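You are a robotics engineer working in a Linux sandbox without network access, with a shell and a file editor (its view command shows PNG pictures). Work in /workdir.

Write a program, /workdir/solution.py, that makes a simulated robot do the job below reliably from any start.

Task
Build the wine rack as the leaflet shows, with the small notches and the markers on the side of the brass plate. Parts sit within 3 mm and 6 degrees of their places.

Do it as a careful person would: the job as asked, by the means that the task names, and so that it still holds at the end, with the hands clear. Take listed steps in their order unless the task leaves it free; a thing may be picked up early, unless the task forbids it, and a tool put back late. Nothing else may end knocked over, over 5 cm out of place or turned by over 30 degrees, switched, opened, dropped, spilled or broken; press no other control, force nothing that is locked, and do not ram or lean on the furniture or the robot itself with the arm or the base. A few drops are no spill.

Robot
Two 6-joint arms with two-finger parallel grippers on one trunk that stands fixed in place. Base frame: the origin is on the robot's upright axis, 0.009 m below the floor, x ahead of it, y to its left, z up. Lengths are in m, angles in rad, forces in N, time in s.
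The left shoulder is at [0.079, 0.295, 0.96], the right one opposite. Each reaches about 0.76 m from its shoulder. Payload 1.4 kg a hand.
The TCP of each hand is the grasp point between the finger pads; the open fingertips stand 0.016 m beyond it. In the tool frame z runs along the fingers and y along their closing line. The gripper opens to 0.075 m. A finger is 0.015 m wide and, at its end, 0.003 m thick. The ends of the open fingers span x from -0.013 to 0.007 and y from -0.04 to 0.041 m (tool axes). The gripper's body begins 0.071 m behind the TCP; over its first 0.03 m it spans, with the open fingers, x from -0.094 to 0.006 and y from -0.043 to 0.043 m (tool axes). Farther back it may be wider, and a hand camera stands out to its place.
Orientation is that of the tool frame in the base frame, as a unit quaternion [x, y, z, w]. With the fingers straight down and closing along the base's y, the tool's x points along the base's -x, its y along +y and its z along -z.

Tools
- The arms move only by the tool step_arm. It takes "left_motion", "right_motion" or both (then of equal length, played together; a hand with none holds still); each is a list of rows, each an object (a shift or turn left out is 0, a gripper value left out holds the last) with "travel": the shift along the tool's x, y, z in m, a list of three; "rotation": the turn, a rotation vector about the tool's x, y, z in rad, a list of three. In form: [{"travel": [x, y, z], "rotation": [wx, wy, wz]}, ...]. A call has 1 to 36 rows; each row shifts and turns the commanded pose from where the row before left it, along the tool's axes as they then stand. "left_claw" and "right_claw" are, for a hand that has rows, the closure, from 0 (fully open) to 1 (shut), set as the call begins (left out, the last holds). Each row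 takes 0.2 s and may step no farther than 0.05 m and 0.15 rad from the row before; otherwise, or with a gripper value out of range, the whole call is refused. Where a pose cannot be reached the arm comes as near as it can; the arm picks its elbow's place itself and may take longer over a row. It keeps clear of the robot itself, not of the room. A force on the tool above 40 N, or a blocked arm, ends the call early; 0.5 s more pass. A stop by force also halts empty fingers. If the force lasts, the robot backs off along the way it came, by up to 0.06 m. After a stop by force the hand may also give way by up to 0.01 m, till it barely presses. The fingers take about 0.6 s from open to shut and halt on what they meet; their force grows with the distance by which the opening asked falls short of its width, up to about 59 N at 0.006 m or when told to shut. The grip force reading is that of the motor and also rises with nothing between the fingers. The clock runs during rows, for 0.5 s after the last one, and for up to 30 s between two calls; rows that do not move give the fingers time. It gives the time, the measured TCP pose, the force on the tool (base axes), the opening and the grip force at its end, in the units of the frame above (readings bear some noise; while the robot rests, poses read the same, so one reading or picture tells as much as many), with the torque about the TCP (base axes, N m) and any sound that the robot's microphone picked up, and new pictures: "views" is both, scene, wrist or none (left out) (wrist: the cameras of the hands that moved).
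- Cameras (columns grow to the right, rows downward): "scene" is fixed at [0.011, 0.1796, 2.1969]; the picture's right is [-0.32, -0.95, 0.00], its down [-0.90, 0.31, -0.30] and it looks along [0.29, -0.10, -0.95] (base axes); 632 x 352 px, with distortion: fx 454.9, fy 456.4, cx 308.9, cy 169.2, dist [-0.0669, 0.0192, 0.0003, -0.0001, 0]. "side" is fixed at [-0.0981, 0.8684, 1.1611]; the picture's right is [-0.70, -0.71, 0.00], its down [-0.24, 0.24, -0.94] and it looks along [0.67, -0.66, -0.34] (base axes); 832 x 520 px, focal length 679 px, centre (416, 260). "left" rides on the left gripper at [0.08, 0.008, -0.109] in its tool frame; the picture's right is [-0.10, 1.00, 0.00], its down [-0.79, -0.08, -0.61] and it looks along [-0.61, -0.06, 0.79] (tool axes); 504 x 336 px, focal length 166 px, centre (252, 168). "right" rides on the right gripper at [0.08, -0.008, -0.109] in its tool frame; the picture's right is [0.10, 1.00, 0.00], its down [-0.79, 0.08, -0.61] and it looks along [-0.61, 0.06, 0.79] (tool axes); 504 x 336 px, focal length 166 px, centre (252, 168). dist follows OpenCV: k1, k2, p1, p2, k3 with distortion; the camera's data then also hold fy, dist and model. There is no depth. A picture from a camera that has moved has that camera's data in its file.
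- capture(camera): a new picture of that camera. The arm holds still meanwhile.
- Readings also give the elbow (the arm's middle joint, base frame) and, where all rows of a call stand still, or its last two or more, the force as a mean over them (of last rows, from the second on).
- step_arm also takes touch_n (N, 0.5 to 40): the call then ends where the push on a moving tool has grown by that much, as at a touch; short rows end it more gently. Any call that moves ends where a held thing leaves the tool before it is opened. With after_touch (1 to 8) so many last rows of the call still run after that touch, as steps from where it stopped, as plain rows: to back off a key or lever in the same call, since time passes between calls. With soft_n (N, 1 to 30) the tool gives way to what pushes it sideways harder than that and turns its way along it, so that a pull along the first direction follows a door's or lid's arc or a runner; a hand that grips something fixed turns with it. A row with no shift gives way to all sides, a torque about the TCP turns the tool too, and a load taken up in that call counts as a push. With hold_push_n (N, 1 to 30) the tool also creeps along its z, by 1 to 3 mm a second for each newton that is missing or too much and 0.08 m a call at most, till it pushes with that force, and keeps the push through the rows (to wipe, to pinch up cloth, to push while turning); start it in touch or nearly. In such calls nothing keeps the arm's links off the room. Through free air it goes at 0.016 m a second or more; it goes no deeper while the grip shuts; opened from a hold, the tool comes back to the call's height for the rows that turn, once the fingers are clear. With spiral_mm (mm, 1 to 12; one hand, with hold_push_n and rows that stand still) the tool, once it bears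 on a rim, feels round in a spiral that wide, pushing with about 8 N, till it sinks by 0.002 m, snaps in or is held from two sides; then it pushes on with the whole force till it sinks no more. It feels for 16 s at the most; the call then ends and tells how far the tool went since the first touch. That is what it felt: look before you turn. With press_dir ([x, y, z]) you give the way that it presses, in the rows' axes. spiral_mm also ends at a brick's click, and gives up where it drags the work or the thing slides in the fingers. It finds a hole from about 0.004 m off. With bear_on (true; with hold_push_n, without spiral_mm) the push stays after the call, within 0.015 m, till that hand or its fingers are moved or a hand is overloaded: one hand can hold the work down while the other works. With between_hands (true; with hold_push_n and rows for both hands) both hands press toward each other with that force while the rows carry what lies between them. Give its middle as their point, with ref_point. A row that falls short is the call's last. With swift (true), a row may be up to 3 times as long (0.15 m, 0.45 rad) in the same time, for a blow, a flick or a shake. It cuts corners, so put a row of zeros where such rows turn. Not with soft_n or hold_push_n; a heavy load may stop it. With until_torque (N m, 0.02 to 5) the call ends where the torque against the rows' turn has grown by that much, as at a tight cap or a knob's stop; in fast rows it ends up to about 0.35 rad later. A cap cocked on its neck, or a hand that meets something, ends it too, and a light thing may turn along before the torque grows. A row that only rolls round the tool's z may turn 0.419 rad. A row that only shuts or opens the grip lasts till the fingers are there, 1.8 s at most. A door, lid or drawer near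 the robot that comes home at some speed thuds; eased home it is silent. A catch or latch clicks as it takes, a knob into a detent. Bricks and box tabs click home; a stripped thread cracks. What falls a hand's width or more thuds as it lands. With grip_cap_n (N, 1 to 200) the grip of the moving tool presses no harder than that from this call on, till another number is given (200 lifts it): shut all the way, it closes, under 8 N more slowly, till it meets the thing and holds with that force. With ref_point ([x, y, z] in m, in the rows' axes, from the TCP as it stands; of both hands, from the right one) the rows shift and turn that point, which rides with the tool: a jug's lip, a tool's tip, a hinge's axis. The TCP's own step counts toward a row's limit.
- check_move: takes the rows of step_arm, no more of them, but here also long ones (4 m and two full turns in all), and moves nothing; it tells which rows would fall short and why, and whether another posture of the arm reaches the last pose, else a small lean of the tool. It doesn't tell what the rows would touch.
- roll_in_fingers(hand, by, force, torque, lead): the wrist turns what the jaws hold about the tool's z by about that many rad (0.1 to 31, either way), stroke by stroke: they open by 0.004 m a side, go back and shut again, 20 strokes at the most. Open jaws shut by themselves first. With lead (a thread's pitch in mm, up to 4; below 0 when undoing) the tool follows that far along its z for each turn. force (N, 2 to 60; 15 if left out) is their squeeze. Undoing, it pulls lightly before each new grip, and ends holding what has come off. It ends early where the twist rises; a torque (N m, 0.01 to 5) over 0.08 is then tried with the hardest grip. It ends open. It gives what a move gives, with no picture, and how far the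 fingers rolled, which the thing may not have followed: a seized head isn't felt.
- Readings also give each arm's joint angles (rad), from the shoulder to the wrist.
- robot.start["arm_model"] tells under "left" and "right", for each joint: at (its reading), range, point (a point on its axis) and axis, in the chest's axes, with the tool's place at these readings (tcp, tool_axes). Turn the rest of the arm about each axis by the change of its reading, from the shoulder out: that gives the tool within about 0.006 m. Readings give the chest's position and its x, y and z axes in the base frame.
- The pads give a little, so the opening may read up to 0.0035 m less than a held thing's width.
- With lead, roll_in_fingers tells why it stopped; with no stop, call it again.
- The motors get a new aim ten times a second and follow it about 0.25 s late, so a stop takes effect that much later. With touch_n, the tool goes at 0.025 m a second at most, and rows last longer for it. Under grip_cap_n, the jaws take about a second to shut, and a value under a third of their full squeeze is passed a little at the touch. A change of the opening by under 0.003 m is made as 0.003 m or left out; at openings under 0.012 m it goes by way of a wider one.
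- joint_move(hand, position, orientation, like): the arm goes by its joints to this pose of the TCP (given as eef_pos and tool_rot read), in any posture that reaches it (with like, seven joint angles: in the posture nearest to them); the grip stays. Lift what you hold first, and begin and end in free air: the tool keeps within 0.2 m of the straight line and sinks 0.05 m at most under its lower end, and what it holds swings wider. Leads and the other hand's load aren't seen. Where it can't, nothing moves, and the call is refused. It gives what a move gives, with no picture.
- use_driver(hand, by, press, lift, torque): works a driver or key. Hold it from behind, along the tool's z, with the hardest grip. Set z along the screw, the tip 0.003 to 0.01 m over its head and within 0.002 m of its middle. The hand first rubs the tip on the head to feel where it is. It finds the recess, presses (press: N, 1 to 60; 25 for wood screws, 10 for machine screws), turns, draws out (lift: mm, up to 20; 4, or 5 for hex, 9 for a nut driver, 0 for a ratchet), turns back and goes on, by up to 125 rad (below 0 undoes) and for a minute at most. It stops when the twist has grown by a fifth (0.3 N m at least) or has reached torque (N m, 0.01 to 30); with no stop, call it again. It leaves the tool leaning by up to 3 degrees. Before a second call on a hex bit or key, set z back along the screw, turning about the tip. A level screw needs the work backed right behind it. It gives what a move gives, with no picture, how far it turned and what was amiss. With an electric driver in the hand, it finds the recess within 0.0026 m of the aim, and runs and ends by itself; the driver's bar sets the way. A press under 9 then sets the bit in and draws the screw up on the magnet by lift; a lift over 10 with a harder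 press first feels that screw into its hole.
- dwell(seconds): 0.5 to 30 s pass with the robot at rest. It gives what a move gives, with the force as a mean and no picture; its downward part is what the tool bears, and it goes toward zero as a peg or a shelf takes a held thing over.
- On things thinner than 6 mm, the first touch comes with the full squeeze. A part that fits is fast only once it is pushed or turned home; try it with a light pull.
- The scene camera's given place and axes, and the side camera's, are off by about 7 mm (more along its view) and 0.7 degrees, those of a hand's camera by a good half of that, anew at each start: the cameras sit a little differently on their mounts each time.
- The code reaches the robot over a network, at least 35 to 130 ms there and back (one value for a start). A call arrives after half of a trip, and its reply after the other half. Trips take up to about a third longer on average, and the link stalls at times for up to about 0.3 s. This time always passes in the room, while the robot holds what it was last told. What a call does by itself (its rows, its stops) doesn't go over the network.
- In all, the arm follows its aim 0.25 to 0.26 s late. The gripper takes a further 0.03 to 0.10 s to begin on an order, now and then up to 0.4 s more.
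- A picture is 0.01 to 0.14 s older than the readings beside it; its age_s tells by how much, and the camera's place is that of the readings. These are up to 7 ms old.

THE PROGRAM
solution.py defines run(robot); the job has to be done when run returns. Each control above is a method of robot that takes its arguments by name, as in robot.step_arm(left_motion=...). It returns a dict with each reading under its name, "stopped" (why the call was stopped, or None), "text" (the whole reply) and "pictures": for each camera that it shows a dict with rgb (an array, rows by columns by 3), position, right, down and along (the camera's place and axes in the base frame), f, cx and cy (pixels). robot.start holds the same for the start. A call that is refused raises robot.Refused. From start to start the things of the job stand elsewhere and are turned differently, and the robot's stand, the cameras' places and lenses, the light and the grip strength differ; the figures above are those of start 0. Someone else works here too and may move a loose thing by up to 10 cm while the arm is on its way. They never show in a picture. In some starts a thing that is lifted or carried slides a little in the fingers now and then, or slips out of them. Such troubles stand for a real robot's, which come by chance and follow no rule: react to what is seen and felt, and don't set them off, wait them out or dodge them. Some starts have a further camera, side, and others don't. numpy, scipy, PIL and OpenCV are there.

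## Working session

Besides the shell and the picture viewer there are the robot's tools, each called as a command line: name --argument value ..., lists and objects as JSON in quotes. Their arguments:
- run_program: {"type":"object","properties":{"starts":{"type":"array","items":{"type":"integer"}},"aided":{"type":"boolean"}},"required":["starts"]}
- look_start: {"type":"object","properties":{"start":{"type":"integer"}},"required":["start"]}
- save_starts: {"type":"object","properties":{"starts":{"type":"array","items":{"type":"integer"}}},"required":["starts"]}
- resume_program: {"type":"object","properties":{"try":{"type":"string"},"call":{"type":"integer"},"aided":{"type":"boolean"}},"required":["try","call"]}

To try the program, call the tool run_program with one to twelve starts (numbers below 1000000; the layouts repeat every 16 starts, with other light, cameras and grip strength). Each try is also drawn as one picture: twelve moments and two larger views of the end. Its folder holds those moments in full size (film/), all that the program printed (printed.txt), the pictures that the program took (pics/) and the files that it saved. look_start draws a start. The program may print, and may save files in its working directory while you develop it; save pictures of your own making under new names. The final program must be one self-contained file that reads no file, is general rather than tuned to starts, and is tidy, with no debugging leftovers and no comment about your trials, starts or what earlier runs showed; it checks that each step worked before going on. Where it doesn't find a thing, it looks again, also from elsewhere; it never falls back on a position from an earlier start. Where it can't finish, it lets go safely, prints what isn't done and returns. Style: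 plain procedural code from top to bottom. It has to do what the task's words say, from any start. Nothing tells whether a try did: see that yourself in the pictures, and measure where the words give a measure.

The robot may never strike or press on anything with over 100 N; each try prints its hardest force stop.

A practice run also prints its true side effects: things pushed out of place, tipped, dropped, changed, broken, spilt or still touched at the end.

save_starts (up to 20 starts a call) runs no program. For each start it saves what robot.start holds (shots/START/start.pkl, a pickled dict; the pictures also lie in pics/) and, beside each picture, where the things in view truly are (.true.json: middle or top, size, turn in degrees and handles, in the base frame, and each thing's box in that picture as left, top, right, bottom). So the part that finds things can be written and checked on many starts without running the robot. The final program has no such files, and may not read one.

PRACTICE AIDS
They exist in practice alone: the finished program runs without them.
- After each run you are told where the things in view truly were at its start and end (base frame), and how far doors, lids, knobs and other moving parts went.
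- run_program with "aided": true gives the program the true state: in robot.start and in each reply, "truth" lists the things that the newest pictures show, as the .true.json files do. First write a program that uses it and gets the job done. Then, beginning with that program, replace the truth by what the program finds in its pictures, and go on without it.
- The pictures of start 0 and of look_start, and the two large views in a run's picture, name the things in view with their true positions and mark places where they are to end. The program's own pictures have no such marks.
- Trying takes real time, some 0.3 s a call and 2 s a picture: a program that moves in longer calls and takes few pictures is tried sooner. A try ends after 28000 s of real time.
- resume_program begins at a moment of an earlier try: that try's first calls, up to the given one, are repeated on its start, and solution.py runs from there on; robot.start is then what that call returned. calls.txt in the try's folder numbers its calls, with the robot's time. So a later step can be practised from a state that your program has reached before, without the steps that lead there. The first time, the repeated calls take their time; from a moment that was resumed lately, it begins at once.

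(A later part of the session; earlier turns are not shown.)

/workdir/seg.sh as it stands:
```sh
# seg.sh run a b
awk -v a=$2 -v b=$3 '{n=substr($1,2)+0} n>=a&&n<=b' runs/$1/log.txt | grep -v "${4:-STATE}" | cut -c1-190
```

```bash
cd /workdir && cat src/f_plan.py
```

```text
# ---------------------------------------------------------------- planning

FAR, HOVER = .04, .06


def rack_slots():
    """Each part's place on the base, in the leaflet's steps. The brass plate is on the base's -y side."""
    steps = []
    for level, marker in enumerate(MARKERS):
        foot = BASE_HEIGHT + level * (RAIL_HEIGHT + POST_HEIGHT)
        top = foot + RAIL_HEIGHT
        steps.append([('neck rail', pose([0, -PEG_Y, foot])), ('bottle rail', pose([0, PEG_Y, foot]))])
        steps.append([(marker, pose([0, -PEG_Y, top + MARKER_ROOF - MARKER_HEIGHT]))])
        if level < 2:
            steps.append([('post', pose(corner * [PEG_X, PEG_Y, 0] + top * Z)) for corner in CORNERS])
        else:
            steps.append([('top bar', pose([x, 0, top], np.pi / 2 * Z)) for x in (-PEG_X, PEG_X)])
    return [Bag(step=number, kind=kind, local=local) for number, step in enumerate(steps) for kind, local in step]


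def symmetries(kind):
    count = 24 if kind in ('post', 'base') else 2
    return turn(2, np.arange(count) * 2 * np.pi / count)


def grasps_of(kind):
    """The ways to hold a part. Only those with a finite mounting cost can press it home."""
    grasps = []

    def add(spot, tilts, width, mounting=(1, 0), extra=0, spin=0, back=0):
        for tilt in tilts:
            local = pose(spot, spin * Z) @ turn(1, np.pi - np.radians(tilt)) @ pose(-back * Z)
            cost = .4 * (tilt / 45) ** 2 + extra if mounting[0] <= tilt <= mounting[1] else np.inf
            grasps.append(Bag(local=local, width=width, extra=extra, mounting=cost))

    if kind == 'base':
        add((0, 0, .009), range(0, 56, 5), 2 * PEG_RADIUS, back=.011)
    elif kind == 'post':
        add((0, 0, .04), range(-48, 65, 8), .024, (-48, 56))
        add((0, 0, .035), (-90, -70, 75, 90), .024, back=.006)
    elif kind in MARKERS:
        add((0, 0, .022), range(-40, 49, 8), .0305, (-40, 40))
        add((0, 0, .024), range(-48, 49, 12), .0356, extra=1.5, spin=np.pi / 2)
    elif kind in RAILS:
        add((0, 0, .028), range(-16, 41, 8), .024, (-16, 40))
        add((-.085, 0, .028), range(0, 49, 12), .024, (0, 36), extra=1)
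        add((.085, 0, .028), range(-36, 0, 6), .024, (-36, 0), extra=1)
        add((-.108, 0, .031), range(42, 55, 3), .024, extra=2, back=.003)
    else:
        add((0, 0, .012), range(-24, 41, 8), .024, (-24, 40), back=.01)
        add((-.055, 0, .012), range(0, 41, 10), .024, (0, 40), extra=.7, back=.009)
        add((.055, 0, .013), (-30, -20), .024, (-30, 0), extra=.7, back=.009)
        add((-.078, 0, .013), range(30, 49, 3), .024, extra=1.5, back=.009)
    return grasps


def blocks_of(placed):
    """Blocks for pairs of shape and pose: each one's pose, half sizes and rounding."""
    blocks = [(frame @ local, size) for shape, frame in placed for local, size in shape.blocks]
    return np.reshape([block[0] for block in blocks], (-1, 4, 4)), np.reshape([block[1] for block in blocks], (-1, 4))


def obstacles(ignored=None, more=()):
    placed = [(thing.shape, where(thing)) for thing in found_things() if thing is not ignored and thing.kind != 'leaflet']
    return blocks_of(placed + fixtures() + list(more))


def clearance(balls, blocks):
    """The least gap between each set of balls and the blocks, FAR at the most."""
    frames, sizes = blocks
    flat, middles = balls.reshape(-1, 4), frames[:, :3, 3]
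    gaps = np.full(len(flat), FAR)
    extents = (abs(frames[:, :3, :3]) * sizes[:, None, :3]).sum(2) + sizes[:, 3:] + FAR
    lows, highs = (flat[:, :3] - flat[:, 3:]).T.copy(), (flat[:, :3] + flat[:, 3:]).T.copy()
    for frame, size, low, high in zip(frames, sizes, middles - extents, middles + extents):
        near = np.flatnonzero((lows[1] < high[1]) & (highs[1] > low[1]) & (lows[2] < high[2]))
        near = near[(lows[0, near] < high[0]) & (highs[0, near] > low[0])]
        beyond = abs((flat[near, :3] - frame[:3, 3]) @ frame[:3, :3]) - size[:3]
        aside = np.hypot(*np.maximum(beyond[:, :2], 0).T) + np.minimum(beyond[:, :2].max(1), 0) - size[3]
        distance = np.hypot(np.maximum(aside, 0), np.maximum(beyond[:, 2], 0))
        distance += np.minimum(np.maximum(aside, beyond[:, 2]), 0)
        gaps[near] = np.minimum(gaps[near], distance - flat[near, 3])
    return gaps.reshape(balls.shape[:-1]).min(-1)


def ball_gap(balls, others):
    centres, more = balls[..., :3], np.swapaxes(others, -1, -2)
    squares = (centres ** 2).sum(-1, keepdims=True) + (more[..., :3, :] ** 2).sum(-2, keepdims=True)
    gaps = np.sqrt(abs(squares - 2 * centres @ more[..., :3, :])) - balls[..., 3:] - more[..., 3:, :]
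    return gaps.min((-1, -2))


def strain(arm, tools, reserve=1):
    """Joint angles for tool poses, and a cost that grows toward the arm's limits and is infinite beyond."""
    angles, slack = angles_for(arm.parent.local, tools)
    margin = np.minimum(angles - arm.local[0] - LOWEST, HIGHEST - angles + arm.local[0]).min(-1)
    costs = .012 / np.maximum(slack, 1e-3) + .06 / np.maximum(margin, 1e-3) + .3 * (angles[..., 4] / 1.1) ** 4
    return angles, np.where((slack > .003 * reserve) & (margin > .07 * reserve), costs, np.inf)


def tool_costs(arm, tools, opening, blocks, lift):
    """The cost of bringing the open hand down to each tool pose from a little above it."""
    angles, costs = strain(arm, tools)
    angles, costs = angles.reshape(-1, 6), np.maximum(costs, strain(arm, raised(tools, lift))[1] / 2).ravel()
    usable = np.flatnonzero(np.isfinite(costs))
    for some in np.array_split(usable, len(usable) // 2000 + 1):
        pieces = arm_balls(chain(arm.parent.local, angles[some]), opening)
        balls = np.concatenate(pieces[1:] + [pieces[-1][:, -1:] + [0, 0, rise, 0] for rise in (lift / 2, lift)], -2)
        gap = np.min([clearance(balls * [1, 1, 1, 1.15], blocks), shelf_gap(arm, angles[some]),
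                      ball_gap(pieces[-1], np.concatenate(pieces[:2], -2))], 0)
        floor = (balls[..., 2] - 1.2 * balls[..., 3]).min(-1) - table_height()
        costs[some] += np.where(np.minimum(gap, floor) > .002, .006 / np.maximum(gap, .002), np.inf)
    return costs.reshape(tools.shape[:-2])


def shelf_gap(arm, angles):
    """The gap between the hand and the robot's shelf, as the robot itself reckons it from the motors."""
    tools = chain(arm.shoulder, angles - arm.local[0])[6]
    return clearance(carry_balls(tools, np.vstack(HAND)), blocks_of([(SHELF, np.eye(4))])) - .006


def holds_at(part, frames, blocks, mounting=False):
    """For each pose of a part, each arm and each grasp: the least cost, and the tool's pose for it."""
    grasps = grasps_of(part.kind)
    tools = frames[:, None, None] @ (symmetries(part.kind) @ np.array([grasp.local for grasp in grasps])[:, None])
    lift = lead_of(part.kind) + .025 if mounting else HOVER
    costs = np.stack([tool_costs(arm, tools, approach_opening(grasps[0].width), blocks, lift)
                      for arm in world.arms], 1)
    tools = np.take_along_axis(tools[:, None], costs.argmin(-1)[..., None, None, None], 3)[:, :, :, 0]
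    return costs.min(-1) + [grasp.mounting if mounting else grasp.extra for grasp in grasps], tools


def approach_opening(width):
    return max(width + .018, .035)


def lead_of(kind):
    """How far above its place a part first touches the rack."""
    return MARKER_HEIGHT - MARKER_ROOF if kind in MARKERS else PEG_HEIGHT


def free_places(part, rest, count):
    """Poses on the table with room around them, outside what is kept free."""
    spots = table_spots(.01, .04)
    reach = np.min([norm(spots[:, :2] - arm.shoulder[:2, 3], axis=1) for arm in world.arms], 0)
    spots = spots[(reach < .6) & (spots[:, 0] > .22)]
    frames = pose(spots[world.random.integers(len(spots), size=25 * count)],
                  world.random.uniform(0, 2 * np.pi, (25 * count, 1)) * Z) @ rest
    balls = carry_balls(frames, part.shape.balls[::2])
    room = np.minimum(clearance(balls, obstacles(part)), clearance(balls, world.reserved))
    return frames[(room > .03) & (table_margin(balls[..., :3]).min(1) > .025)][:count]


def slot_frames(slots, base):
    return base @ np.array([slot.local for slot in slots])


def plan_move(part, slots, rack, must_rest=False, direct=False):
    """The first move of the cheapest way to bring a part to one of the slots, by way of the table if need be."""
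    start, start_tools = holds_at(part, where(part)[None], obstacles(part))
    start += 2 * np.isinf(holds_at(part, where(part)[None], blocks_of([rack_bulk()]))[0]) * world.placed
    start += min(part.failures, 4) * (.4 * world.random.random(start.shape) + world.random.random((2, 1)))
    goal, goal_tools = holds_at(part, world.site @ np.array([slot.local for slot in slots]), rack, True)
    onward, tools, resting = goal, goal_tools, must_rest or (not direct and (start + goal).min() > 5)
    if resting and np.isfinite(start).any():
        rests = [pose()] + ([] if where(part)[2, 2] > .9 else [nearest_rest(part)])
        places = np.concatenate([free_places(part, rest, 120 if part.kind == 'post' else 500) for rest in rests])
        between, between_tools = holds_at(part, places, obstacles(part, [rack_bulk(part.kind if must_rest else None)]))
        remaining = goal.min(0)
        for stop in range(3):
            from_place = 2.5 + (between + remaining).min((1, 2))
            remaining = np.minimum(remaining, (between + from_place[:, None, None]).min(0, initial=np.inf))
        from_place = np.minimum(from_place, 20 if must_rest else np.inf) + 2 * norm(places[:, :3, 3] - where(part)[:3, 3], axis=1)
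        detour = between + from_place[:, None, None]
        resting = must_rest or (start + detour).min(initial=np.inf) < (start + goal).min()
        if resting:
            onward, tools = detour, between_tools
    costs = start + onward
    if not np.isfinite(costs).any():
        return None
    place, arm, grasp = np.unravel_index(costs.argmin(), costs.shape)
    grip = inv(where(part)) @ start_tools[0, arm, grasp]
    goal = inv(where(world.table) if resting else world.site) @ tools[place, arm, grasp] @ inv(grip)
    return Bag(part=part, arm=world.arms[arm], width=grasps_of(part.kind)[grasp].width, grip=grip, goal=goal,
               cost=costs.min(), onto=world.table if resting else world.base, slot=None if resting else slots[place])


def plan_raking(part):
    """An arm, the pose in which its shut fingers reach behind a far part or else onto it, and the way to draw."""
    options, frame, shape = [], where(part), part.shape
    shares, beyond, tilts, rolls = lattice(np.linspace(-.8, .8, 9), (0, .025, .03, .035, .04, .045, .05),
                                           np.radians(np.arange(30, 71, 5)), np.radians(np.arange(-90, 91, 45))).T
    spots = carry(frame, shape.middle + np.outer(shares * shape.high[0], X))
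    heights = np.where(beyond, table_height() + .008, carry(frame, shape.inside)[:, 2].max() + .006)
    for arm in world.arms:
        bearings = turn(2, np.arctan2(*(spots - arm.shoulder[:3, 3]).T[1::-1]))
        tips = np.c_[(spots + beyond[:, None] * bearings[:, :3, 0])[:, :2], heights]
        tools = pose(tips) @ bearings @ turn(1, -tilts) @ turn(2, rolls) @ turn(1, np.pi) @ pose(-.016 * Z)
        costs = np.where(beyond, tool_costs(arm, tools, 0, obstacles(), HOVER),
                         tool_costs(arm, tools, 0, obstacles(part), HOVER) + 6) + 4 * abs(shares)
        best = costs.argmin()
        pulls = pose(np.outer(np.arange(0, .26, .01), -bearings[best, :3, 0]))
        gaps = clearance(carry_balls(pulls @ frame, shape.balls), obstacles(part))
        free = (gaps > min(gaps[0] - .004, .02)) & np.isfinite(tool_costs(arm, pulls @ tools[best], 0, obstacles(part), HOVER))
        free &= norm((pulls @ tools[best] - arm.shoulder)[:, :2, 3], axis=1) > .47
        if free[:6].all():
            options.append((costs[best], arm, tools[best], pulls[np.cumprod(free).sum() - 1]))
    return min(options, key=lambda option: option[0])[1:] if options else None


def nearest_rest(part):
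    """The way to lie on the table, with the middle over the origin, that is closest to how a part is turned."""
    up = where(part)[2, :3]
    faces = np.array([Z, unit(up * [1, 1, 0])]) if part.kind == 'post' else BOX_FACES
    face = faces[(faces @ up).argmax()]
    way = pose(rotation=unit(np.cross(face, Z) + 1e-9 * X) * np.arccos(face[2]))
    points = carry(way, np.vstack([part.shape.edges[:, :3], 0 * Z]))
    return pose(-np.r_[carry(way, part.shape.middle)[0, :2], points[:, 2].min()]) @ way


def rack_before(slot, base):
    """The blocks of the rack as it stands when that slot's step begins."""
    return blocks_of([(world.base.shape, base)] + [(world.shapes[other.kind], base @ other.local)
                                                   for other in world.slots if other.step < slot.step])


def slot_costs(slot, sites):
    """For each pose of the base, the least cost of mounting that slot's part."""
    grasps = [grasp for grasp in grasps_of(slot.kind) if np.isfinite(grasp.mounting)]
    tools = slot.local @ symmetries(slot.kind)[:, None] @ np.array([grasp.local for grasp in grasps])
    hand = np.vstack(hand_balls(approach_opening(grasps[0].width))) * [1, 1, 1, 1.15]
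    gaps = clearance(carry_balls(tools, hand), rack_before(slot, np.eye(4)))
    fixed = (.006 / np.maximum(gaps, .002) + [grasp.mounting for grasp in grasps])[gaps > .003]
    supply = np.mean([where(part)[1, 3] for part in world.parts if part.kind == slot.kind and part.found] or [0])
    costs = []
    for arm in world.arms:
        placed = sites[:, None] @ tools[gaps > .003]
        beyond = pose(.02 * unit((placed - arm.shoulder)[..., :3, 3]) + .045 * Z) @ placed
        effort = np.maximum(strain(arm, placed)[1], np.minimum(strain(arm, beyond)[1] / 2, 5))
        costs.append((effort + fixed).min(1) + 1.5 * (slot.kind in RAILS) * ((supply - sites[:, 1, 3]) * arm.side < 0))
    return np.min(costs, 0)


def slide_path(first, last, count):
    shares = np.linspace(0, 1, count)[:, None]
    swing = heading(inv(first) @ last)[..., None, None]
    return pose(shares * (last - first)[..., None, :3, 3]) @ first @ pose(rotation=shares * swing * Z)


def choose_site():
    """Where the base should stand: every slot in easy reach, and few parts in the way."""
    base = where(world.base)
    grid = lattice(np.arange(.3, .58, .015), np.arange(-.2, .21, .025), np.radians(np.arange(-90, 91, 7.5)))
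    sites = np.concatenate([base[None], pose(np.c_[grid[:, :2], np.full(len(grid), base[2, 3])], (grid[:, 2:] + heading(base)) * Z)])
    sites = sites[table_margin(carry(sites, CORNERS * world.base.shape.high)).min(1) > 0]
    paths = slide_path(base, sites, 7)
    gaps = clearance(carry_balls(paths, world.base.shape.balls[::8]), blocks_of(fixtures()))
    clear = gaps.min(1) >= np.minimum(gaps[:, 0] - .002, .03)
    sites, backs = sites[clear], inv(paths[clear])
    totals = 2 * norm(sites[:, :3, 3] - base[:3, 3], axis=1) + .3 * abs(heading(inv(base) @ sites))
    for part in world.parts:
        if part.found:
            points = carry(backs, carry(where(part), np.outer(np.linspace(-1, 1, 5), X) * part.shape.high))
            totals += .35 * ((abs(points[..., :2]) - world.base.shape.high[:2]).max(-1).min((1, 2)) < .03)
    for slot in world.slots[::-1]:
        totals += .25 * slot_costs(slot, sites) ** 2
        best = np.argsort(totals)[:max(100, len(sites) // 2)]
        sites, totals = sites[best], totals[best]
    debug('site', to_six(base), to_six(sites[0]), totals[0], np.round([slot_costs(slot, sites[:1])[0] for slot in world.slots], 1))  #D
    return sites[0]


def plan_slide(path, blocks):
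    """The pegs and grasps by which the two hands can draw the base farthest along a path."""
    grasps = grasps_of('base')
    local = (pose(CORNERS * [PEG_X, PEG_Y, 0] + BASE_HEIGHT * Z)[:, None, None] @ symmetries('base')[:, None]
             @ np.array([grasp.local for grasp in grasps])).reshape(4, -1, 4, 4)
    options = []
    for arm in world.arms:
        costs = np.maximum.accumulate(tool_costs(arm, path[:, None, None] @ local, .035, blocks, HOVER))
        worth = np.minimum(costs, 20).sum(0)
        options.append([Bag(peg=peg, local=local[peg, index], cost=worth[peg, index],
                            steps=np.isfinite(costs[:, peg, index]).sum(),
                            balls=carry_balls(local[peg, index], np.vstack(hand_balls(.035)[2:])))
                        for peg in range(4) for index in np.argsort(worth[peg])[:12]])
    pairs = [(left, right) for left in options[0] for right in options[1]
             if left.peg != right.peg and ball_gap(left.balls, right.balls) > .035]
    return min(pairs, key=lambda pair: pair[0].cost + pair[1].cost - 40 * min(pair[0].steps, pair[1].steps), default=None)


def other_arm(arm):
    return world.arms[arm.side > 0]


def route_gaps(arm, angles):
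    """The least gap that the arm, with what it holds, leaves to anything at each set of joint angles."""
    frames, held, other = chain(arm.parent.local, angles), held_by(arm), other_arm(arm)
    pieces = arm_balls(frames, arm.opening)
    outlying = np.concatenate([pieces[-1]] + ([carry_balls(frames[6] @ held.local, held.shape.balls)] if held else []), -2)
    balls = np.concatenate(pieces[1:-1] + [outlying], -2)
    bulky = np.vstack([piece[piece[:, 3] > .012] for piece in arm_balls(link_frames(other), other.opening)])
    return np.min([clearance(balls, obstacles(held)), (balls[..., 2] - balls[..., 3]).min(-1) - table_height() - .045,
                   ball_gap(balls[..., ::3, :], bulky) - .03, shelf_gap(arm, angles) + .015,
                   ball_gap(outlying[..., 3::3, :], np.concatenate(pieces[:2], -2)) + .01], 0)


def plan_route(arm, goal):
    """Joint angles to pass through on a short way to the goal that keeps clear of everything."""
    ends = np.array([true_angles(arm), goal])
    tools, end_gaps = chain(arm.parent.local, ends)[6], route_gaps(arm, ends)
    inward = unit((arm.shoulder[:3, 3] - tools[:, :3, 3]) * [1, 1, 0])
    routes = np.linspace(*ends, 5)[None]
    for generation in range(45):
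        angles = np.concatenate([np.linspace(routes[:, leg], routes[:, leg + 1], 15, axis=1)[:, 1:] for leg in range(4)], 1)
        from_ends = norm(chain(arm.parent.local, angles)[6][..., None, :3, 3] - tools[:, :3, 3], axis=-1)
        lack = np.maximum(np.minimum((end_gaps - .002 + .25 * from_ends).min(-1), .035) - route_gaps(arm, angles), 0)
        legs = norm(np.diff(routes, axis=1) * [.4, .4, .3, .15, .1, .05], axis=2)
        worst = lack.max(1)
        order = np.argsort((legs * (1 + 100 * lack.reshape(-1, 4, 14).mean(2))).sum(1) + 10 * worst + 2000 * worst ** 2)
        best, shortfall = routes[order[0]], worst[order[0]]
        if shortfall < .001 + .0003 * generation and generation not in (1, 2, 3):
            break
        rises, pulls = world.random.random((2, 60, 2, 1)) ** 2
        shifts = .3 * rises * Z + .25 * pulls ** 2 * inward + world.random.normal(size=(60, 2, 3)) * .03 * pulls
        vias, costs = strain(arm, pose(shifts) @ tools)
        vias = vias[np.isfinite(costs).all(1)][:30 if generation < 2 else 10]
        middles = vias.mean(1) + world.random.random((len(vias), 1)) ** 3 * [0, -.9, 0, .6, 0, 0]
        nudges = world.random.normal(size=(20, 3, 6)) * .3 * world.random.random((20, 3, 1)) ** 3
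        vias = np.concatenate([np.insert(vias, 1, middles, axis=1), routes[world.random.choice(order[:3], 20), 1:4] + nudges])
        vias = np.clip(vias, LOWEST + .07 + arm.local[0], HIGHEST - .07 + arm.local[0])
        routes = np.concatenate([routes[order[:3]], np.insert(vias, [0, 3], ends, axis=1)])
    debug('   route', generation, shortfall, end_gaps) if generation > 8 else None  #D
    return best if shortfall < .02 else None


def rack_bulk(kind=None):
    """A block round the rack at its site, as high as it is now or when the last part of a kind is due."""
    slot = (vacant_slots(kind) or world.slots[-1:])[-1 if kind else 0]
    top = slot.local[2, 3] + world.shapes[slot.kind].high[2]
    return Bag(blocks=[(pose(), (*world.base.shape.high[:2] + .008, top, 0))]), world.site


def fixtures():
    """Shapes and poses of what stays where it is."""
    leaflets = [(thing.shape, where(thing)) for thing in found_things() if thing.kind == 'leaflet']
    return leaflets + [(SHELF, np.eye(4))]
```

```bash
cd /workdir && cat src/c_estimate.py src/z_debug.py; sh seg.sh 018_start29 213 258 settle | cut -c1-260
```

```text
# ---------------------------------------------------------------- what is known, and how well
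#
# One Kalman filter holds all poses. Each node has a pose in its parent's axes and six numbers of
# error. An arm has its joints' offsets, their give under weight and their passing play instead.

ARM_SPREAD = np.array([[.008, .008, .008, .055, .035, .045], [1e-5, .0005, .0005, .003, .003, .001],
                       [.003, .002, .002, .003, .003, .003]])
ARM_GIVE = [0, .0008, .0001, .008, .004, 0]
KINDS = (['base', 'leaflet'] + 3 * ['neck rail'] + 3 * ['bottle rail'] + 2 * ['top bar'] + 8 * ['post']
         + list(MARKERS))


def add_node(parent, local, spread, **more):
    start = sum(len(node.spread) for node in world.nodes)
    node = Bag(parent=parent, local=local, spread=np.ravel(spread), span=slice(start, start + np.size(spread)), **more)
    world.nodes.append(node)
    return node


def camera_pose(picture):
    axes = np.array([picture['right'], picture['down'], picture['along']]).T
    return pose(picture['position'], Rotation.from_matrix(axes).as_rotvec())


def set_up(robot):
    vars(world).clear()
    vars(world).update(robot=robot, random=np.random.default_rng(0), nodes=[], arms=[], cameras={}, placed=False)
    pictures = robot.start['pictures']
    world.table = add_node(None, pose(.74 * Z), [.03, .03, .015, 0, 0, .02], edge=None)
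    world.cameras['scene'] = add_node(None, camera_pose(pictures['scene']), [.007, .007, .015, .012, .012, .012])
    for name, side in (('left', 1), ('right', -1)):
        shoulder = pose([.06, .3 * side, .96])
        root = add_node(None, shoulder @ turn(1, -.015), [.005, .003, .003, .006, .008, .002])
        arm = add_node(root, np.array([np.zeros(6), ARM_GIVE, np.zeros(6)]), ARM_SPREAD,
                       name=name, side=side, shoulder=shoulder, opening=FULL_OPENING, sag=np.zeros(6), astray=False)
        arm.angles = arm.command = motor_angles(arm, robot.start)
        mounting = inv(chain(shoulder, arm.angles)[6]) @ camera_pose(pictures[name])
        world.arms.append(arm)
        world.cameras[name] = add_node(arm, mounting, [.0035] * 3 + [.006] * 3)
    world.shapes = {kind: make_shape(kind) for kind in dict.fromkeys(KINDS)}
    world.things = [add_node(world.table, pose(), np.zeros(6), kind=kind, shape=world.shapes[kind], found=False,
                             slot=None, misses=0, failures=0, shown=0, amiss=False) for kind in KINDS]
    world.base, world.parts = world.things[0], world.things[2:]
    world.slots, world.reserved = rack_slots(), blocks_of([])
    forget_certainty()


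def forget_certainty():
    spread = np.diag(np.concatenate([node.spread for node in world.nodes]))
    for arm in world.arms:
        spread[arm.parent.span.start, arm.span.start + 3] = .24 * ARM_SPREAD[0, 3]  # the wrist errs about the TCP
    world.covariance = spread @ spread.T


def is_arm(node):
    return any(node is arm for arm in world.arms)


def angle_errors(arm, angles):
    return arm.local[0] + arm.local[1] * weight_torques(angles) + arm.local[2]


def true_angles(arm):
    return arm.angles + angle_errors(arm, arm.angles)


def link_frames(arm):
    return chain(arm.parent.local, true_angles(arm))


def where(node):
    if node is None:
        return np.eye(4)
    return link_frames(node)[6] if is_arm(node) else where(node.parent) @ node.local


def slopes_of(node):
    """How the filter's errors move a node, as a small motion about the origin."""
    if node is None:
        return np.zeros((6, len(world.covariance)))
    slopes = slopes_of(node.parent)
    if is_arm(node):
        joints = jacobian(link_frames(node), np.zeros(3))
        slopes[:, node.span] = np.hstack([joints, joints * weight_torques(node.angles), joints])
    else:
        slopes[:, node.span] = adjoint(where(node))
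    return slopes


def correct(errors):
    for node in world.nodes:
        error = errors[node.span]
        node.local = node.local + error.reshape(3, 6) if is_arm(node) else node.local @ from_six(error)


def take_readings(reply):
    for arm in world.arms:
        angles = motor_angles(arm, reply)
        moved = norm(angles - arm.angles)
        arm.angles, arm.opening = angles, reply[arm.name + '_width']
        kept = (.85 if moved > .002 else .98) * np.exp(-moved / .4)
        play = slice(arm.span.stop - 6, arm.span.stop)
        arm.local = arm.local * [[1], [1], [kept]]
        world.covariance[play] *= kept
        world.covariance[:, play] *= kept
        world.covariance[play, play] += (1 - kept ** 2) * np.diag(ARM_SPREAD[2] ** 2)


def attach(thing, parent):
    """From now on the thing moves with another parent."""
    change = np.eye(len(world.covariance))
    change[thing.span] = inv(adjoint(where(thing))) @ (slopes_of(thing) - slopes_of(parent))
    world.covariance = change @ world.covariance @ change.T
    thing.local, thing.parent = inv(where(parent)) @ where(thing), parent


def in_own_axes(thing, frame, spread):
    """The covariance of motions that have this spread in the axes of a frame."""
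    slopes = adjoint(inv(where(thing)) @ frame) * spread
    return slopes @ slopes.T


def disturbance(thing):
    """The covariance of a knock or a slide, for a thing on the table, on the rack or in a hand."""
    if is_arm(thing.parent):
        return in_own_axes(thing, where(thing.parent), [.004, .0005, .004, .01, .1, .01])
    if thing.parent is world.base:
        slide = .005 if thing.kind in MARKERS else .001
        return np.diag(np.square([slide, .001, .003, .02, .03, .005]))
    spin = .004 / max(.015, thing.shape.high[0])
    return in_own_axes(thing, pose(where(thing)[:3, 3]), [.005, .005, .0001, .001, .001, spin])


def loosen(thing, share=1):
    world.covariance[thing.span, thing.span] += share ** 2 * disturbance(thing)


def assume(thing, parent, frame, share):
    """Forgets where a thing was and puts it at a pose, within a share of a disturbance."""
    thing.parent, thing.local, thing.found = parent, inv(where(parent)) @ frame, True
    world.covariance[thing.span] = world.covariance[:, thing.span] = 0
    loosen(thing, share)


def constrain(thing, wanted, frame, spread):
    """Takes in that a thing has the wanted pose on its parent, within a spread in the axes of a frame."""
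    noise = in_own_axes(thing, frame, spread)
    gain = world.covariance[:, thing.span] @ inv(world.covariance[thing.span, thing.span] + noise)
    gap = adjoint(inv(where(thing)) @ frame) @ to_six(inv(frame) @ wanted @ inv(where(thing)) @ frame)
    world.covariance = world.covariance - gain @ world.covariance[thing.span]
    correct(gain @ gap)


def found_things():
    return [thing for thing in world.things if thing.found]


def held_by(arm):
    return next((thing for thing in found_things() if thing.parent is arm), None)


import pickle, time as _time
cv2.setNumThreads(1)
np.set_printoptions(precision=3, suppress=True, linewidth=170)
DBG = Bag(lines=[], loud=False, pics=[], n=0, draw=False)
def debug(*a):
    s = ' '.join(f'{x:.4g}' if isinstance(x, (float, np.floating)) else str(x.round(1) if a[0] in ('above', 'nodded', 'eased', 'pressed', 'MOUNTED') and isinstance(x, np.ndarray) else x) for x in a)
    DBG.lines.append(f'[{DBG.n}] ' + s)
    if DBG.loud: print(s)
    if hasattr(DBG, 'log'): DBG.log.write(DBG.lines[-1] + '\n')
def tag(t): return t.kind.split()[0][:4] + str([i for i, x in enumerate(world.things) if x is t][0])
def drawn(view, z=2):
    up_to_date([view])
    im = view.image.clip(0, 255).astype(np.uint8)[..., ::-1].copy()
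    e = cv2.morphologyEx(view.hidden.astype(np.uint8), cv2.MORPH_GRADIENT, np.ones((2, 2), np.uint8)) > 0
    im[e] = (0, 255, 255)
    im = cv2.resize(im, None, fx=z, fy=z, interpolation=cv2.INTER_CUBIC)
    if found_things():
        o = outline(view, found_things())
        for u, s in zip(o.pixels, o.rim): cv2.circle(im, tuple(np.round(((u + .5) * z - .5) * 16).astype(int).tolist()), 8, (0, 255, 0) if s else (255, 0, 255), -1, cv2.LINE_AA, 4)
    if world.table.edge is not None:
        f, h = world.table.edge; f = where(world.table) @ f; f[2, 3] = 0; c = carry(f, CORNERS[[0, 1, 3, 2, 0]] * [*h, 0]) + table_height() * Z
        for a, b in zip(c, c[1:]):
            for u in project(view, np.linspace(a, b, 60)): cv2.circle(im, tuple(np.clip(u * z, -99, 9999).astype(int).tolist()), 1, (0, 0, 255), -1)
    return im
def debug_observe(view, things, attempt, odds, doubts, wrong):
    if wrong.any(): debug('  doubt', attempt, [f'{tag(t)} o{o:.0f} s{t.shown:.0f} m{t.match:.2f} t{t.tinted:.2f}' for t, o, w in zip(things, odds, wrong) if w])
import os, json, traceback
DBG.resumed = False; DBG.turns = 100; DBG.truth = None; DBG.files = True; DBG.stamp = _time.time()
def debug_start(robot):
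    cfg = json.load(open('/workdir/cfg.json')) if os.path.exists('/workdir/cfg.json') else {}
    print('cfg', cfg, os.getcwd(), os.cpu_count())
    DBG.turns = cfg.get('turns', 100); DBG.log = open('log.txt', 'w', buffering=1); DBG.calls = open('calls.pkl', 'wb')
    def wrap(name):
        def call(**kw):
            reply = getattr(robot, name)(**kw); DBG.n += 1
            if reply.get('truth'): DBG.truth = reply['truth']
            if 'sound' in reply['text'].lower() or 'heard' in reply['text']: debug('SOUND', [l for l in reply['text'].split('\n') if 'sound' in l.lower() or 'heard' in l])
            pickle.dump((DBG.n, name, {k: v for k, v in kw.items() if 'motion' not in k}, [a.command for a in world.arms], {k: v for k, v in reply.items() if k != 'pictures'}), DBG.calls); DBG.calls.flush()
            return reply
        return call
    proxy = Bag(start=robot.start, Refused=robot.Refused, **{n: wrap(n) for n in ('step_arm', 'capture', 'dwell', 'joint_move')})
    if robot.start['time_s'] > 0:
        w = pickle.load(open(cfg['state'], 'rb')); vars(world).update(w); world.robot = proxy; DBG.resumed = True; DBG.n = w['n']; exec(cfg.get('exec', ''))
    return proxy
def debug_dump(name, *more):
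    w = dict(vars(world), robot=None, n=DBG.n)
    pickle.dump((w, *more) if more else w, open(name, 'wb'))
def debug_save():
    debug('STATE', f'real {_time.time() - DBG.stamp:.0f}s cpu {_time.process_time():.0f}s')
    if DBG.files: debug_dump(f'state{DBG.n:04d}.pkl')
def debug_before(view):
    debug_dump(f'look{DBG.n:04d}.pkl', view.camera, view.image.astype(np.uint8), view.focal, view.centre)
def debug_after(view):
    cv2.imwrite(f'look{DBG.n:04d}.jpg', drawn(view), [cv2.IMWRITE_JPEG_QUALITY, 88])
    for a in world.arms:
        p = held_by(a)
        if p: debug('   held', tag(p), f's{p.shown:.0f} m{p.match:.2f} t{p.tinted:.2f}', np.round(1000 * p.local[:3, 3], 1), np.round(p.local[:3, 2], 3))
[213] slid [-0.001  0.01  -0.001  0.    -0.002  0.097]
[213] STATE real 512s cpu 37s
[213] STATE real 512s cpu 37s
[213] MOVE bott6 left slot 1.135 [0.463 0.004 0.753]
[221]   doubt 0 ['bott6 o16 s129 m0.44 t0.84']
[223] grip bott6 0.0238
[226]    held bott6 s95 m0.75 t0.82 [10.6  0.2 25.1] [-0.402 -0.01  -0.916]
[229]    held bott6 s95 m0.79 t0.85 [10.3  0.2 25.1] [-0.397 -0.01  -0.918]
[232]    held bott6 s95 m0.78 t0.90 [10.1  0.3 25.1] [-0.395 -0.011 -0.919]
[237] above [-1.9  0.6 17.5  0.1  9.9 -2.3]
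[240] nodded [-0.7  0.7 11.1 -0.6  2.  -2.8]
[241] pressed 3 [ 0.7  1.3  7.2  0.7  4.6 -2.7]
[244]    held bott6 s95 m0.36 t0.70 [10.2  0.3 25. ] [-0.397 -0.011 -0.918]
[244] pressed 6 [ 0.6  2.   7.5  0.   4.7 -2.4]
[247]   doubt 0 ['bott6 o2 s94 m0.32 t0.70']
[247]   doubt 1 ['bott6 o-1 s96 m0.62 t0.88']
[247]    held bott6 s94 m0.80 t0.91 [ 9.8  0.3 23.8] [-0.345 -0.003 -0.939]
[247] pressed 10 [  0.9   2.    8.2   7.3  54.6 -13.7]
[250]    held bott6 s94 m0.47 t0.74 [ 9.8  0.3 23.7] [-0.345 -0.007 -0.938]
[250] pressed 15 [  1.9   2.    7.9  -3.3   6.6 -12.3]
[253]    held bott6 s94 m0.50 t0.75 [10.   0.3 23.3] [-0.351 -0.009 -0.936]
[253] pressed 20 [  2.2   1.9   7.   -6.1  -1.7 -13.2]
[255] FAILED bott6
[255] STATE real 641s cpu 41s
[255] ASIDE bott6
[257]   doubt 0 ['base0 o3 s96 m0.19 t0.09']
[257]    held bott6 s94 m0.41 t0.68 [ 9.9  0.3 22.7] [-0.357 -0.009 -0.934]
```

```bash
cd /workdir && cat src/d_vision.py; cat st.py mont.py; ls runs | tail -15; cat cnt.sh ev.sh seg.sh
```

```text
# ---------------------------------------------------------------- pictures

# Colour, mean and spread of (red/green, blue/green, brightness) as logarithms against the table's,
# correlation of the first two, weight.
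COLOURS = [(TABLE, (0, 0, 0), (.035, .032, .3), -.7, 1), (TABLE, (.03, -.03, -.7), (.05, .05, .3), -.7, .15),
           (OAK, (.43, -.56, -.2), (.06, .1, .45), -.8, 1), (DOWEL, (.33, -.43, .2), (.06, .1, .4), -.87, 1),
           (WALNUT, (.45, -.32, -.45), (.07, .06, .3), -.8, 1), (BLACK, (.16, -.12, -1.1), (.065, .06, .27), -.7, 1),
           (RED, (1, -.04, -.3), (.3, .05, .35), .7, 1), (RED, (.4, -.11, .45), (.15, .04, .25), 0, .2),
           (GREEN, (-.19, -.53, -.1), (.09, .13, .35), .85, 1), (BLUE, (-.17, .24, -.3), (.07, .06, .35), -.85, 1),
           (PAPER, (.19, -.21, .55), (.05, .05, .2), -.7, 1)]


def tints(image):
    logs = np.log(image + 8)
    return np.dstack([logs[..., 0] - logs[..., 1], logs[..., 2] - logs[..., 1], logs.mean(2)])


def make_view(name, picture):
    image, focal = picture['rgb'], picture['f']
    centre = np.array([picture['cx'], picture['cy']]) - .5
    if 'dist' in picture:
        lens, ideal = (np.array([[focal, 0, centre[0]], [0, down, centre[1]], [0, 0, 1]])
                       for down in (picture['fy'], focal))
        image = cv2.undistort(image, lens, np.array(picture['dist'], float), None, ideal)
    camera = world.cameras[name]
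    image = image.astype(np.float32)
    return Bag(camera=camera, frame=where(camera), image=image, light=(image / 100) ** 2.2, focal=focal,
               centre=centre, size=np.array(image.shape[1::-1]), colours=None)


def project(view, points):
    local = (points - view.frame[:3, 3]) @ view.frame[:3, :3]
    return local[..., :2] / np.maximum(local[..., 2:], 1e-4) * view.focal + view.centre


def pixel_index(view, pixels):
    """Rows and columns; what lies outside lands on the picture's rim, which counts as hidden."""
    return tuple(np.clip(pixels[..., axis] + .5, 0, view.size[axis] - 1).astype(int) for axis in (1, 0))


def balance_colours(views):
    """Learns how each camera shows the table, the bluest large surface in front of the robot."""
    spots = lattice(np.arange(.33, .7, .01), np.arange(-.4, .4, .01), (table_height(),))
    for camera in world.cameras.values():
        samples = []
        for view in views:
            if view.camera is camera:
                pixels = project(view, spots)
                pixels = pixels[((pixels > 0) & (pixels < view.size)).all(1)]
                samples.append(tints(cv2.blur(view.image, (3, 3)))[pixel_index(view, pixels)])
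        samples = np.vstack(samples)
        samples = samples[samples[:, 2] > np.percentile(samples[:, 2], 80) - .7]
        warmth = samples[:, 0] - samples[:, 1]
        camera.table_tint = np.median(samples[warmth < np.percentile(warmth, 8) + .1], 0)


def colour_chances(view):
    tint = tints(cv2.GaussianBlur(view.image, (0, 0), .5)) - view.camera.table_tint
    chances = np.zeros((PAPER + 1,) + tint.shape[:2], np.float32)
    chances[OTHER] = 3
    for colour, mean, spread, link, weight in COLOURS:
        red, blue, light = ((tint[..., i] - mean[i]) / spread[i] for i in range(3))
        distance = (red * red + blue * blue - 2 * link * red * blue) / (1 - link ** 2) + light * light
        chances[colour] += weight / np.prod(spread) / (1 - link ** 2) ** .5 * cv2.pow(1 + distance / 7, -5)
    chances /= chances.sum(0)
    chances[OAK], chances[DOWEL] = chances[OAK] + .7 * chances[DOWEL], chances[DOWEL] + .6 * chances[OAK]
    return chances


def cover(view, mask, balls):
    """Paints the hull of some balls into a mask."""
    points = (balls[:, None, :3] + balls[:, None, 3:] * unit(lattice(*3 * [(-1, 0, 1)]))).reshape(-1, 3)
    points = points[(points - view.frame[:3, 3]) @ view.frame[:3, 2] > .015]
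    if len(points):
        cv2.fillConvexPoly(mask, cv2.convexHull(np.round(project(view, points)).astype(np.int32)), 1)


def hidden_by_robot(view):
    mask = np.zeros(view.image.shape[:2], np.uint8)
    for piece in TRUNK:
        cover(view, mask, piece)
    for arm in world.arms:
        pieces = arm_balls(link_frames(arm), arm.opening)
        for piece in pieces[:-1] if view.camera.parent is arm else pieces:
            cover(view, mask, piece)
    mask[[0, -1]] = mask[:, [0, -1]] = 1
    return cv2.dilate(mask, np.ones((7, 7), np.uint8)) > 0


def table_height():
    return world.table.local[2, 3]


# ---------------------------------------------------------------- fitting outlines to a picture

def entry(faces, limits, origin, rays):
    """How far along each ray a convex solid begins."""
    slopes = faces @ rays.T + 1e-12
    crossings = (limits - faces @ origin)[:, None] / slopes
    enters, leaves = np.where(slopes < 0, crossings, 0).max(0), np.where(slopes > 0, crossings, np.inf).min(0)
    return np.where(enters < leaves, enters, np.inf)


def cast(things, origin, rays):
    """How far along each ray the first thing lies, and its colour."""
    depths, colours = np.full(len(rays), np.inf), np.full(len(rays), OTHER)
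    for thing in things:
        back = inv(where(thing))
        start, local = carry(back, origin)[0], rays @ back[:3, :3].T
        near = np.flatnonzero(entry(BOX_FACES, np.r_[thing.shape.high, -thing.shape.low] + 1e-4, start, local) < depths)
        for faces, limits, colour in thing.shape.solids if len(near) else ():
            depth = entry(faces, limits, start, local[near])
            first = depth < depths[near]
            depths[near[first]], colours[near[first]] = depth[first], colour
    return depths, colours


def edges_from(thing, eye):
    """Point, step, two face normals and colour of each piece of edge, with the sides of tubes as seen."""
    frame, tubes, edges = where(thing), thing.shape.tubes, [thing.shape.edges]
    toward = (carry(inv(frame), eye) - tubes[:, :3])[:, :2]
    for side in (-1, 1):
        angle = np.arctan2(*toward.T[::-1]) + side * np.arccos(np.minimum(tubes[:, 3] / norm(toward, axis=1), 1))
        out, before, after = (turn(2, angle + step)[:, :3, 0] for step in (0, -.1, .1))
        edges.append(np.c_[tubes[:, :3] + tubes[:, 3:4] * out, 0 * out + EDGE_STEP * Z, before, after, tubes[:, 4]])
    edges = np.vstack(edges)
    vectors = edges[:, :12].reshape(-1, 4, 3) @ frame[:3, :3].T
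    vectors[:, 0] += frame[:3, 3]
    return vectors, edges[:, 12].astype(int)


def outline(view, things):
    """The pieces of edge that a view should show."""
    eye = view.frame[:3, 3]
    edges, colours = zip(*[edges_from(thing, eye) for thing in things])
    owners = np.repeat(np.arange(len(things)), [len(colour) for colour in colours])
    edges, colours = np.concatenate(edges), np.concatenate(colours)
    facing = ((eye - edges[:, :1]) * edges[:, 2:]).sum(2) > 0
    keep = np.flatnonzero(facing.any(1) & ~view.hidden[pixel_index(view, project(view, edges[:, 0]))])
    lifted = edges[keep, 0] + 3e-4 * (edges[keep, 2:] * facing[keep, :, None]).sum(1)
    keep = keep[cast(found_things(), eye, lifted - eye)[0] > .995]
    points, steps, outward = edges[keep, 0], edges[keep, 1], edges[keep, 2:].sum(1)
    pixels = project(view, points)
    along = project(view, points + steps / 2) - project(view, points - steps / 2)
    normals = unit(along[:, ::-1] * [1, -1])
    normals[((project(view, points + 1e-4 * outward) - pixels) * normals).sum(1) < 0] *= -1
    beside = np.c_[(pixels + 1.5 * normals - view.centre) / view.focal, np.ones(len(keep))] @ view.frame[:3, :3].T
    rim = ~facing[keep].all(1) & (cast(found_things(), eye, beside)[1] != colours[keep])
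    local = (points - eye) @ view.frame[:3, :3]
    pull = np.c_[normals, -(normals * local[:, :2]).sum(1) / local[:, 2]] @ view.frame[:3, :3].T
    pull *= view.focal / local[:, 2:]
    return Bag(points=points, pixels=pixels, normals=normals, weights=np.minimum(norm(along, axis=1) / 3, 1),
               colours=colours[keep], owners=owners[keep], rim=rim, slopes=np.c_[pull, np.cross(points, pull)])


def edge_candidates(view, lines):
    """Offsets along each normal at which the picture changes most, and how clear the changes are."""
    if not len(lines.pixels):
        return np.zeros((2, 0, 22))
    offsets = np.arange(-6.5, 6.6, .5)
    pixels = lines.pixels[:, None] + offsets[:, None] * lines.normals[:, None]
    profile = sum(cv2.remap(view.light, (pixels + side * lines.normals[:, None, ::-1] * [1, -1]).astype(np.float32),
                            None, cv2.INTER_CUBIC, borderMode=cv2.BORDER_REPLICATE) for side in (-1, 0, 1)) / 3
    change = norm(profile[:, 3:] - profile[:, :-3] + profile[:, 2:-1] - profile[:, 1:-2], axis=2) / 2
    before, here, after = change[:, :-2], change[:, 1:-1], change[:, 2:]
    peak = (here > before) & (here >= after)
    places = offsets[2:-3] + .25 + .25 * peak * (before - after) / np.minimum(before - 2 * here + after, -1e-9)
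    contrast = here / (abs(profile[:, 2:-3] + profile[:, 3:-2]).mean(2) / 2 + .02) ** .55
    return places, peak * contrast ** 2 / (contrast ** 2 + .25 ** 2)


def nearest_edges(candidates, expected, tolerance):
    gaps = candidates[0] - expected[:, None]
    votes = candidates[1] * np.exp(-.5 * (gaps / tolerance) ** 2)
    total = votes.sum(1)
    return expected + (votes * gaps).sum(1) / (total + 1e-9), total / (total + .15)


def rough_motion(view, lines, covariance):
    """The small motion of an outline that best lays it round patches of its colours."""
    picks = world.random.choice(len(lines.rim), min(300, 2 * lines.rim.sum()),
                                p=lines.weights * lines.rim / (lines.weights @ lines.rim))
    points, normals, colours = lines.points[picks], lines.normals[picks], lines.colours[picks]
    pivot = pose(points.mean(0))
    covariance = inv(adjoint(pivot)) @ covariance @ inv(adjoint(pivot)).T + 1e-10 * np.eye(6)
    used, colours = np.unique(colours, return_inverse=True)
    motions = world.random.multivariate_normal(np.zeros(6), covariance, 2000)
    motions[0] = 0
    for blur in (4, 3, 2.5, 2, 1.5, 1.2, 1):
        chances = np.array([cv2.GaussianBlur(view.colours[colour], (0, 0), blur) * ~view.hidden for colour in used])
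        pixels = project(view, carry(pivot @ from_six(motions) @ inv(pivot), points))
        inner, outer = (chances[(colours, *pixel_index(view, pixels + side * (blur + .5) * normals))] for side in (-1, 1))
        scores = (inner - .8 * outer).mean(1)
        scores = scores / max(scores.max(), .1) - .004 * (motions @ inv(covariance) * motions).sum(1)
        best = motions[np.argsort(-scores)[:25]]
        scatter = world.random.multivariate_normal(np.zeros(6), .35 * np.cov(best.T) + 1e-4 * covariance, 700)
        motions = np.vstack([best[0], best[world.random.integers(25, size=700)] + scatter])
    return adjoint(pivot) @ motions[0]


def rough_fit(view, things):
    """Brings what is too uncertain for the edge fit near its place, the whole scene first."""
    errors, covariance = np.zeros(len(world.covariance)), world.covariance
    standing = [thing for thing in things if not is_arm(thing.parent)]
    groups = [standing] + [[thing] + [child for child in things if child.parent is thing] for thing in things]
    lines = outline(view, things)
    for number, group in enumerate(groups):
        members = [index for index, thing in enumerate(things) if any(thing is member for member in group)]
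        chosen = Bag(**{name: values[np.isin(lines.owners, members)] for name, values in vars(lines).items()})
        if chosen.weights @ chosen.rim < (8 if number else 40):
            continue
        leader = group[0] if number else min((things[index] for index in np.unique(chosen.owners)), key=own_spread)
        slopes = slopes_of(leader) - slopes_of(view.camera)
        spread = slopes @ covariance @ slopes.T
        blurred = np.percentile((chosen.slopes @ spread * chosen.slopes).sum(1), 80) ** .5 > 1.5
        motion = rough_motion(view, chosen, 2 * spread) if blurred else np.zeros(6)
        sharpness = 8 * chosen.slopes.T @ chosen.slopes / len(chosen.slopes)
        gain = covariance @ slopes.T @ np.linalg.solve(np.eye(6) + sharpness @ spread, sharpness)
        covariance = covariance - gain @ slopes @ covariance
        if blurred:
            errors += gain @ motion
            correct(gain @ motion)
            view.frame = where(view.camera)
            lines = outline(view, things)
    return errors


def own_spread(thing):
    return np.diag(world.covariance)[thing.span][:3].sum() ** .5


def edge_information(lines, chosen, offsets, trust):
    """What one thing's edges say on its motion, less what small flaws of the picture could explain."""
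    normals, pixels = lines.normals[chosen], lines.pixels[chosen] - lines.pixels[chosen].mean(0)
    pixels = pixels / (pixels.std() * 1.4 + 1)
    flaws = .15 * np.c_[normals, normals * pixels[:, :1], normals * pixels[:, 1:], 1.5 * lines.rim[chosen]]
    columns = np.c_[lines.slopes[chosen], offsets[chosen], flaws]
    sums = columns.T * (trust * lines.weights)[chosen] / .35 ** 2 @ columns
    sums = sums[:7, :7] - sums[:7, 7:] @ np.linalg.solve(sums[7:, 7:] + np.eye(7), sums[7:, :7])
    return sums[:6, :6], sums[:6, 6]


def fine_fit(view, things, errors):
    """Updates the filter from the edges, and tells for each thing how much likelier it is that it moved."""
    for tolerances in ((2.5, 2, 1.5, 1.2), (1, .8, .7)):
        lines = outline(view, things)
        seen = np.unique(lines.owners)
        if not len(seen):
            return np.zeros(len(things))
        candidates, expected = edge_candidates(view, lines), np.zeros(len(lines.owners))
        slopes = (np.array([slopes_of(things[index]) for index in seen]) - slopes_of(view.camera)).reshape(-1, len(errors))
        cross = world.covariance @ slopes.T
        for tolerance in tolerances:
            offsets, trust = nearest_edges(candidates, expected, tolerance)
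            blocks, pulls = zip(*[edge_information(lines, lines.owners == index, offsets, trust) for index in seen])
            sharpness = block_diag(*blocks)
            damping = inv(np.eye(len(slopes)) + sharpness @ slopes @ cross)
            surprise = damping @ (np.concatenate(pulls) + sharpness @ slopes @ errors)
            step = cross @ surprise - errors
            expected = (lines.slopes * (slopes @ step).reshape(-1, 6)[np.searchsorted(seen, lines.owners)]).sum(1)
        correct(step)
        errors, view.frame = errors + step, where(view.camera)
    weight = damping @ sharpness
    covariance = world.covariance - cross @ weight @ cross.T
    world.covariance = (covariance + covariance.T) / 2
    odds = []
    for thing in things:
        own, knock = slopes[:, thing.span], disturbance(thing)
        widened = np.eye(6) + knock @ own.T @ weight @ own
        odds.append((surprise @ own @ np.linalg.solve(widened, knock @ own.T @ surprise)
                     - np.linalg.slogdet(widened)[1]) / 2)
    return np.array(odds)


def judge(view, things):
    """Notes for each thing how much of its outline should show, and how well edges and colours bear it out."""
    lines = outline(view, things)
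    signs = np.array([edge_presence(view, lines),
                      view.colours[(lines.colours, *pixel_index(view, lines.pixels - 2.5 * lines.normals))]])
    for thing in things:
        members = [index for index, other in enumerate(things) if other is thing or other.parent is thing]
        weights = lines.weights * lines.rim * np.isin(lines.owners, members)
        thing.shown = weights.sum()
        thing.match, thing.tinted = signs @ weights / (thing.shown + 1e-9)
        thing.amiss = thing.shown > (25 if is_arm(thing.parent) else 10) and thing.match + .4 * thing.tinted < .62


def edge_presence(view, lines):
    places, clarity = edge_candidates(view, lines)
    return (clarity * np.exp(-places ** 2 / 1.5)).max(1)


def observe(view):
    """Takes a view into the filter. Things that do not fit are taken as moved and sought nearby."""
    view.frame = where(view.camera)
    view.hidden = hidden_by_robot(view)
    if view.colours is None:
        view.colours = colour_chances(view)
    things = [thing for thing in found_things() if thing.kind != 'leaflet']
    for thing in things:
        loosen(thing, .03)
    poses, covariance = [node.local for node in world.nodes], world.covariance
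    doubts, needed = np.zeros(len(things), int), np.zeros(len(things))
    for attempt in range(4):
        for node, local in zip(world.nodes, poses):
            node.local = local
        world.covariance, view.frame = covariance.copy(), where(view.camera)
        for thing, doubt in zip(things, doubts):
            loosen(thing, (0, 1, 3, 0)[doubt])
        fitted = [thing for thing, doubt in zip(things, doubts) if doubt < 3]
        if not fitted:
            break
        odds = np.zeros(len(things))
        odds[doubts < 3] = fine_fit(view, fitted, rough_fit(view, fitted))
        judge(view, things)
        matches, amiss = np.array([thing.match for thing in things]), np.array([thing.amiss for thing in things])
        needed = np.where(doubts > 0, needed, np.where(amiss, np.maximum(matches + .2, .62), matches - .05))
        moved = (doubts == 0) & (odds > max(8, odds.max() / 2))
        unfounded = (doubts == 2) & (np.array([thing.shown for thing in things]) < 20)
        wrong = (moved | amiss | unfounded | (matches < needed)) & (doubts < 3)
        debug_observe(view, things, attempt, odds, doubts, wrong)  #D
        if not wrong.any():
            break
        doubts += wrong
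    view.from_table = inv(where(world.table)) @ view.frame
import os;os.environ['OMP_NUM_THREADS']=os.environ['OPENBLAS_NUM_THREADS']='1'
import sys,glob,time
import lib
from lib import *
from mont import mont
def state(run,n):
    vars(world).clear();vars(world).update(pickle.load(open(glob.glob(f'runs/{run}/state{n:04d}.pkl')[0],'rb')))
def shot(run,n):
    w,cam,im,f,c=pickle.load(open(glob.glob(f'runs/{run}/look{n:04d}.pkl')[0],'rb'));vars(world).clear();vars(world).update(w);im=im.astype(np.float32)
    return Bag(camera=cam,frame=where(cam),image=im,light=(im/100)**2.2,focal=f,centre=c,size=np.array(im.shape[1::-1]),colours=None)
def calls(run):
    f=open(glob.glob(f'runs/{run}/calls.pkl')[0],'rb');C={}
    while 1:
        try:c=pickle.load(f);C[c[0]]=c
        except EOFError:return C
import sys,cv2,numpy as np,glob
def mont(files,out,cols=3,scale=1):
    ims=[]
    for f in files:
        im=cv2.imread(f) if isinstance(f,str) else f
        if scale!=1: im=cv2.resize(im,None,fx=scale,fy=scale,interpolation=cv2.INTER_CUBIC if scale>1 else cv2.INTER_AREA)
        if isinstance(f,str): cv2.putText(im,f.split('/')[-1][:-4],(3,14),0,0.5,(0,255,255),1)
        ims.append(im)
    h,w=ims[0].shape[:2]
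    ims=[cv2.resize(i,(w,h)) for i in ims]
    while len(ims)%cols: ims.append(np.zeros_like(ims[0]))
    cv2.imwrite(out,np.vstack([np.hstack(ims[i:i+cols]) for i in range(0,len(ims),cols)]))
if __name__=='__main__': mont(sys.argv[4:],sys.argv[1],int(sys.argv[2]),float(sys.argv[3]))
017_start21
017_start23
017_start24
018_start19
018_start20
018_start22
018_start25
018_start26
018_start27
018_start28
018_start29
018_start30
018_start31
018_start34
018_start39
for d in runs/$1_start*; do echo -n "$d "; for w in MOVE " table " MOUNTED BLOCKED FAILED STOPPED ASTRAY DROPPED SEEK ASIDE RAKE SLIDE "NO ROUTE" SOUND HINDERED MISPLACED EXC doubt; do c=$(grep -c "$w" $d/log.txt); [ $c -gt 0 ] && echo -n "$w:$c "; done; echo; done
# ev.sh run_start : trouble events with the move before
grep -E "MOVE|BLOCKED|FAILED|STOPPED|ASTRAY|DROPPED|SEEK|SOUGHT|ASIDE|RAKE|NO ROUTE|SOUND|EXC|HINDERED|MISPLACED" runs/$1/log.txt | cut -c1-${2:-150} | awk '/MOVE/{m=$0;next} {k=$2" "$3; if(k==last&&!m){next}; last=k; if(m)print m; m=""; print}'
# seg.sh run a b
awk -v a=$2 -v b=$3 '{n=substr($1,2)+0} n>=a&&n<=b' runs/$1/log.txt | grep -v "${4:-STATE}" | cut -c1-190
```

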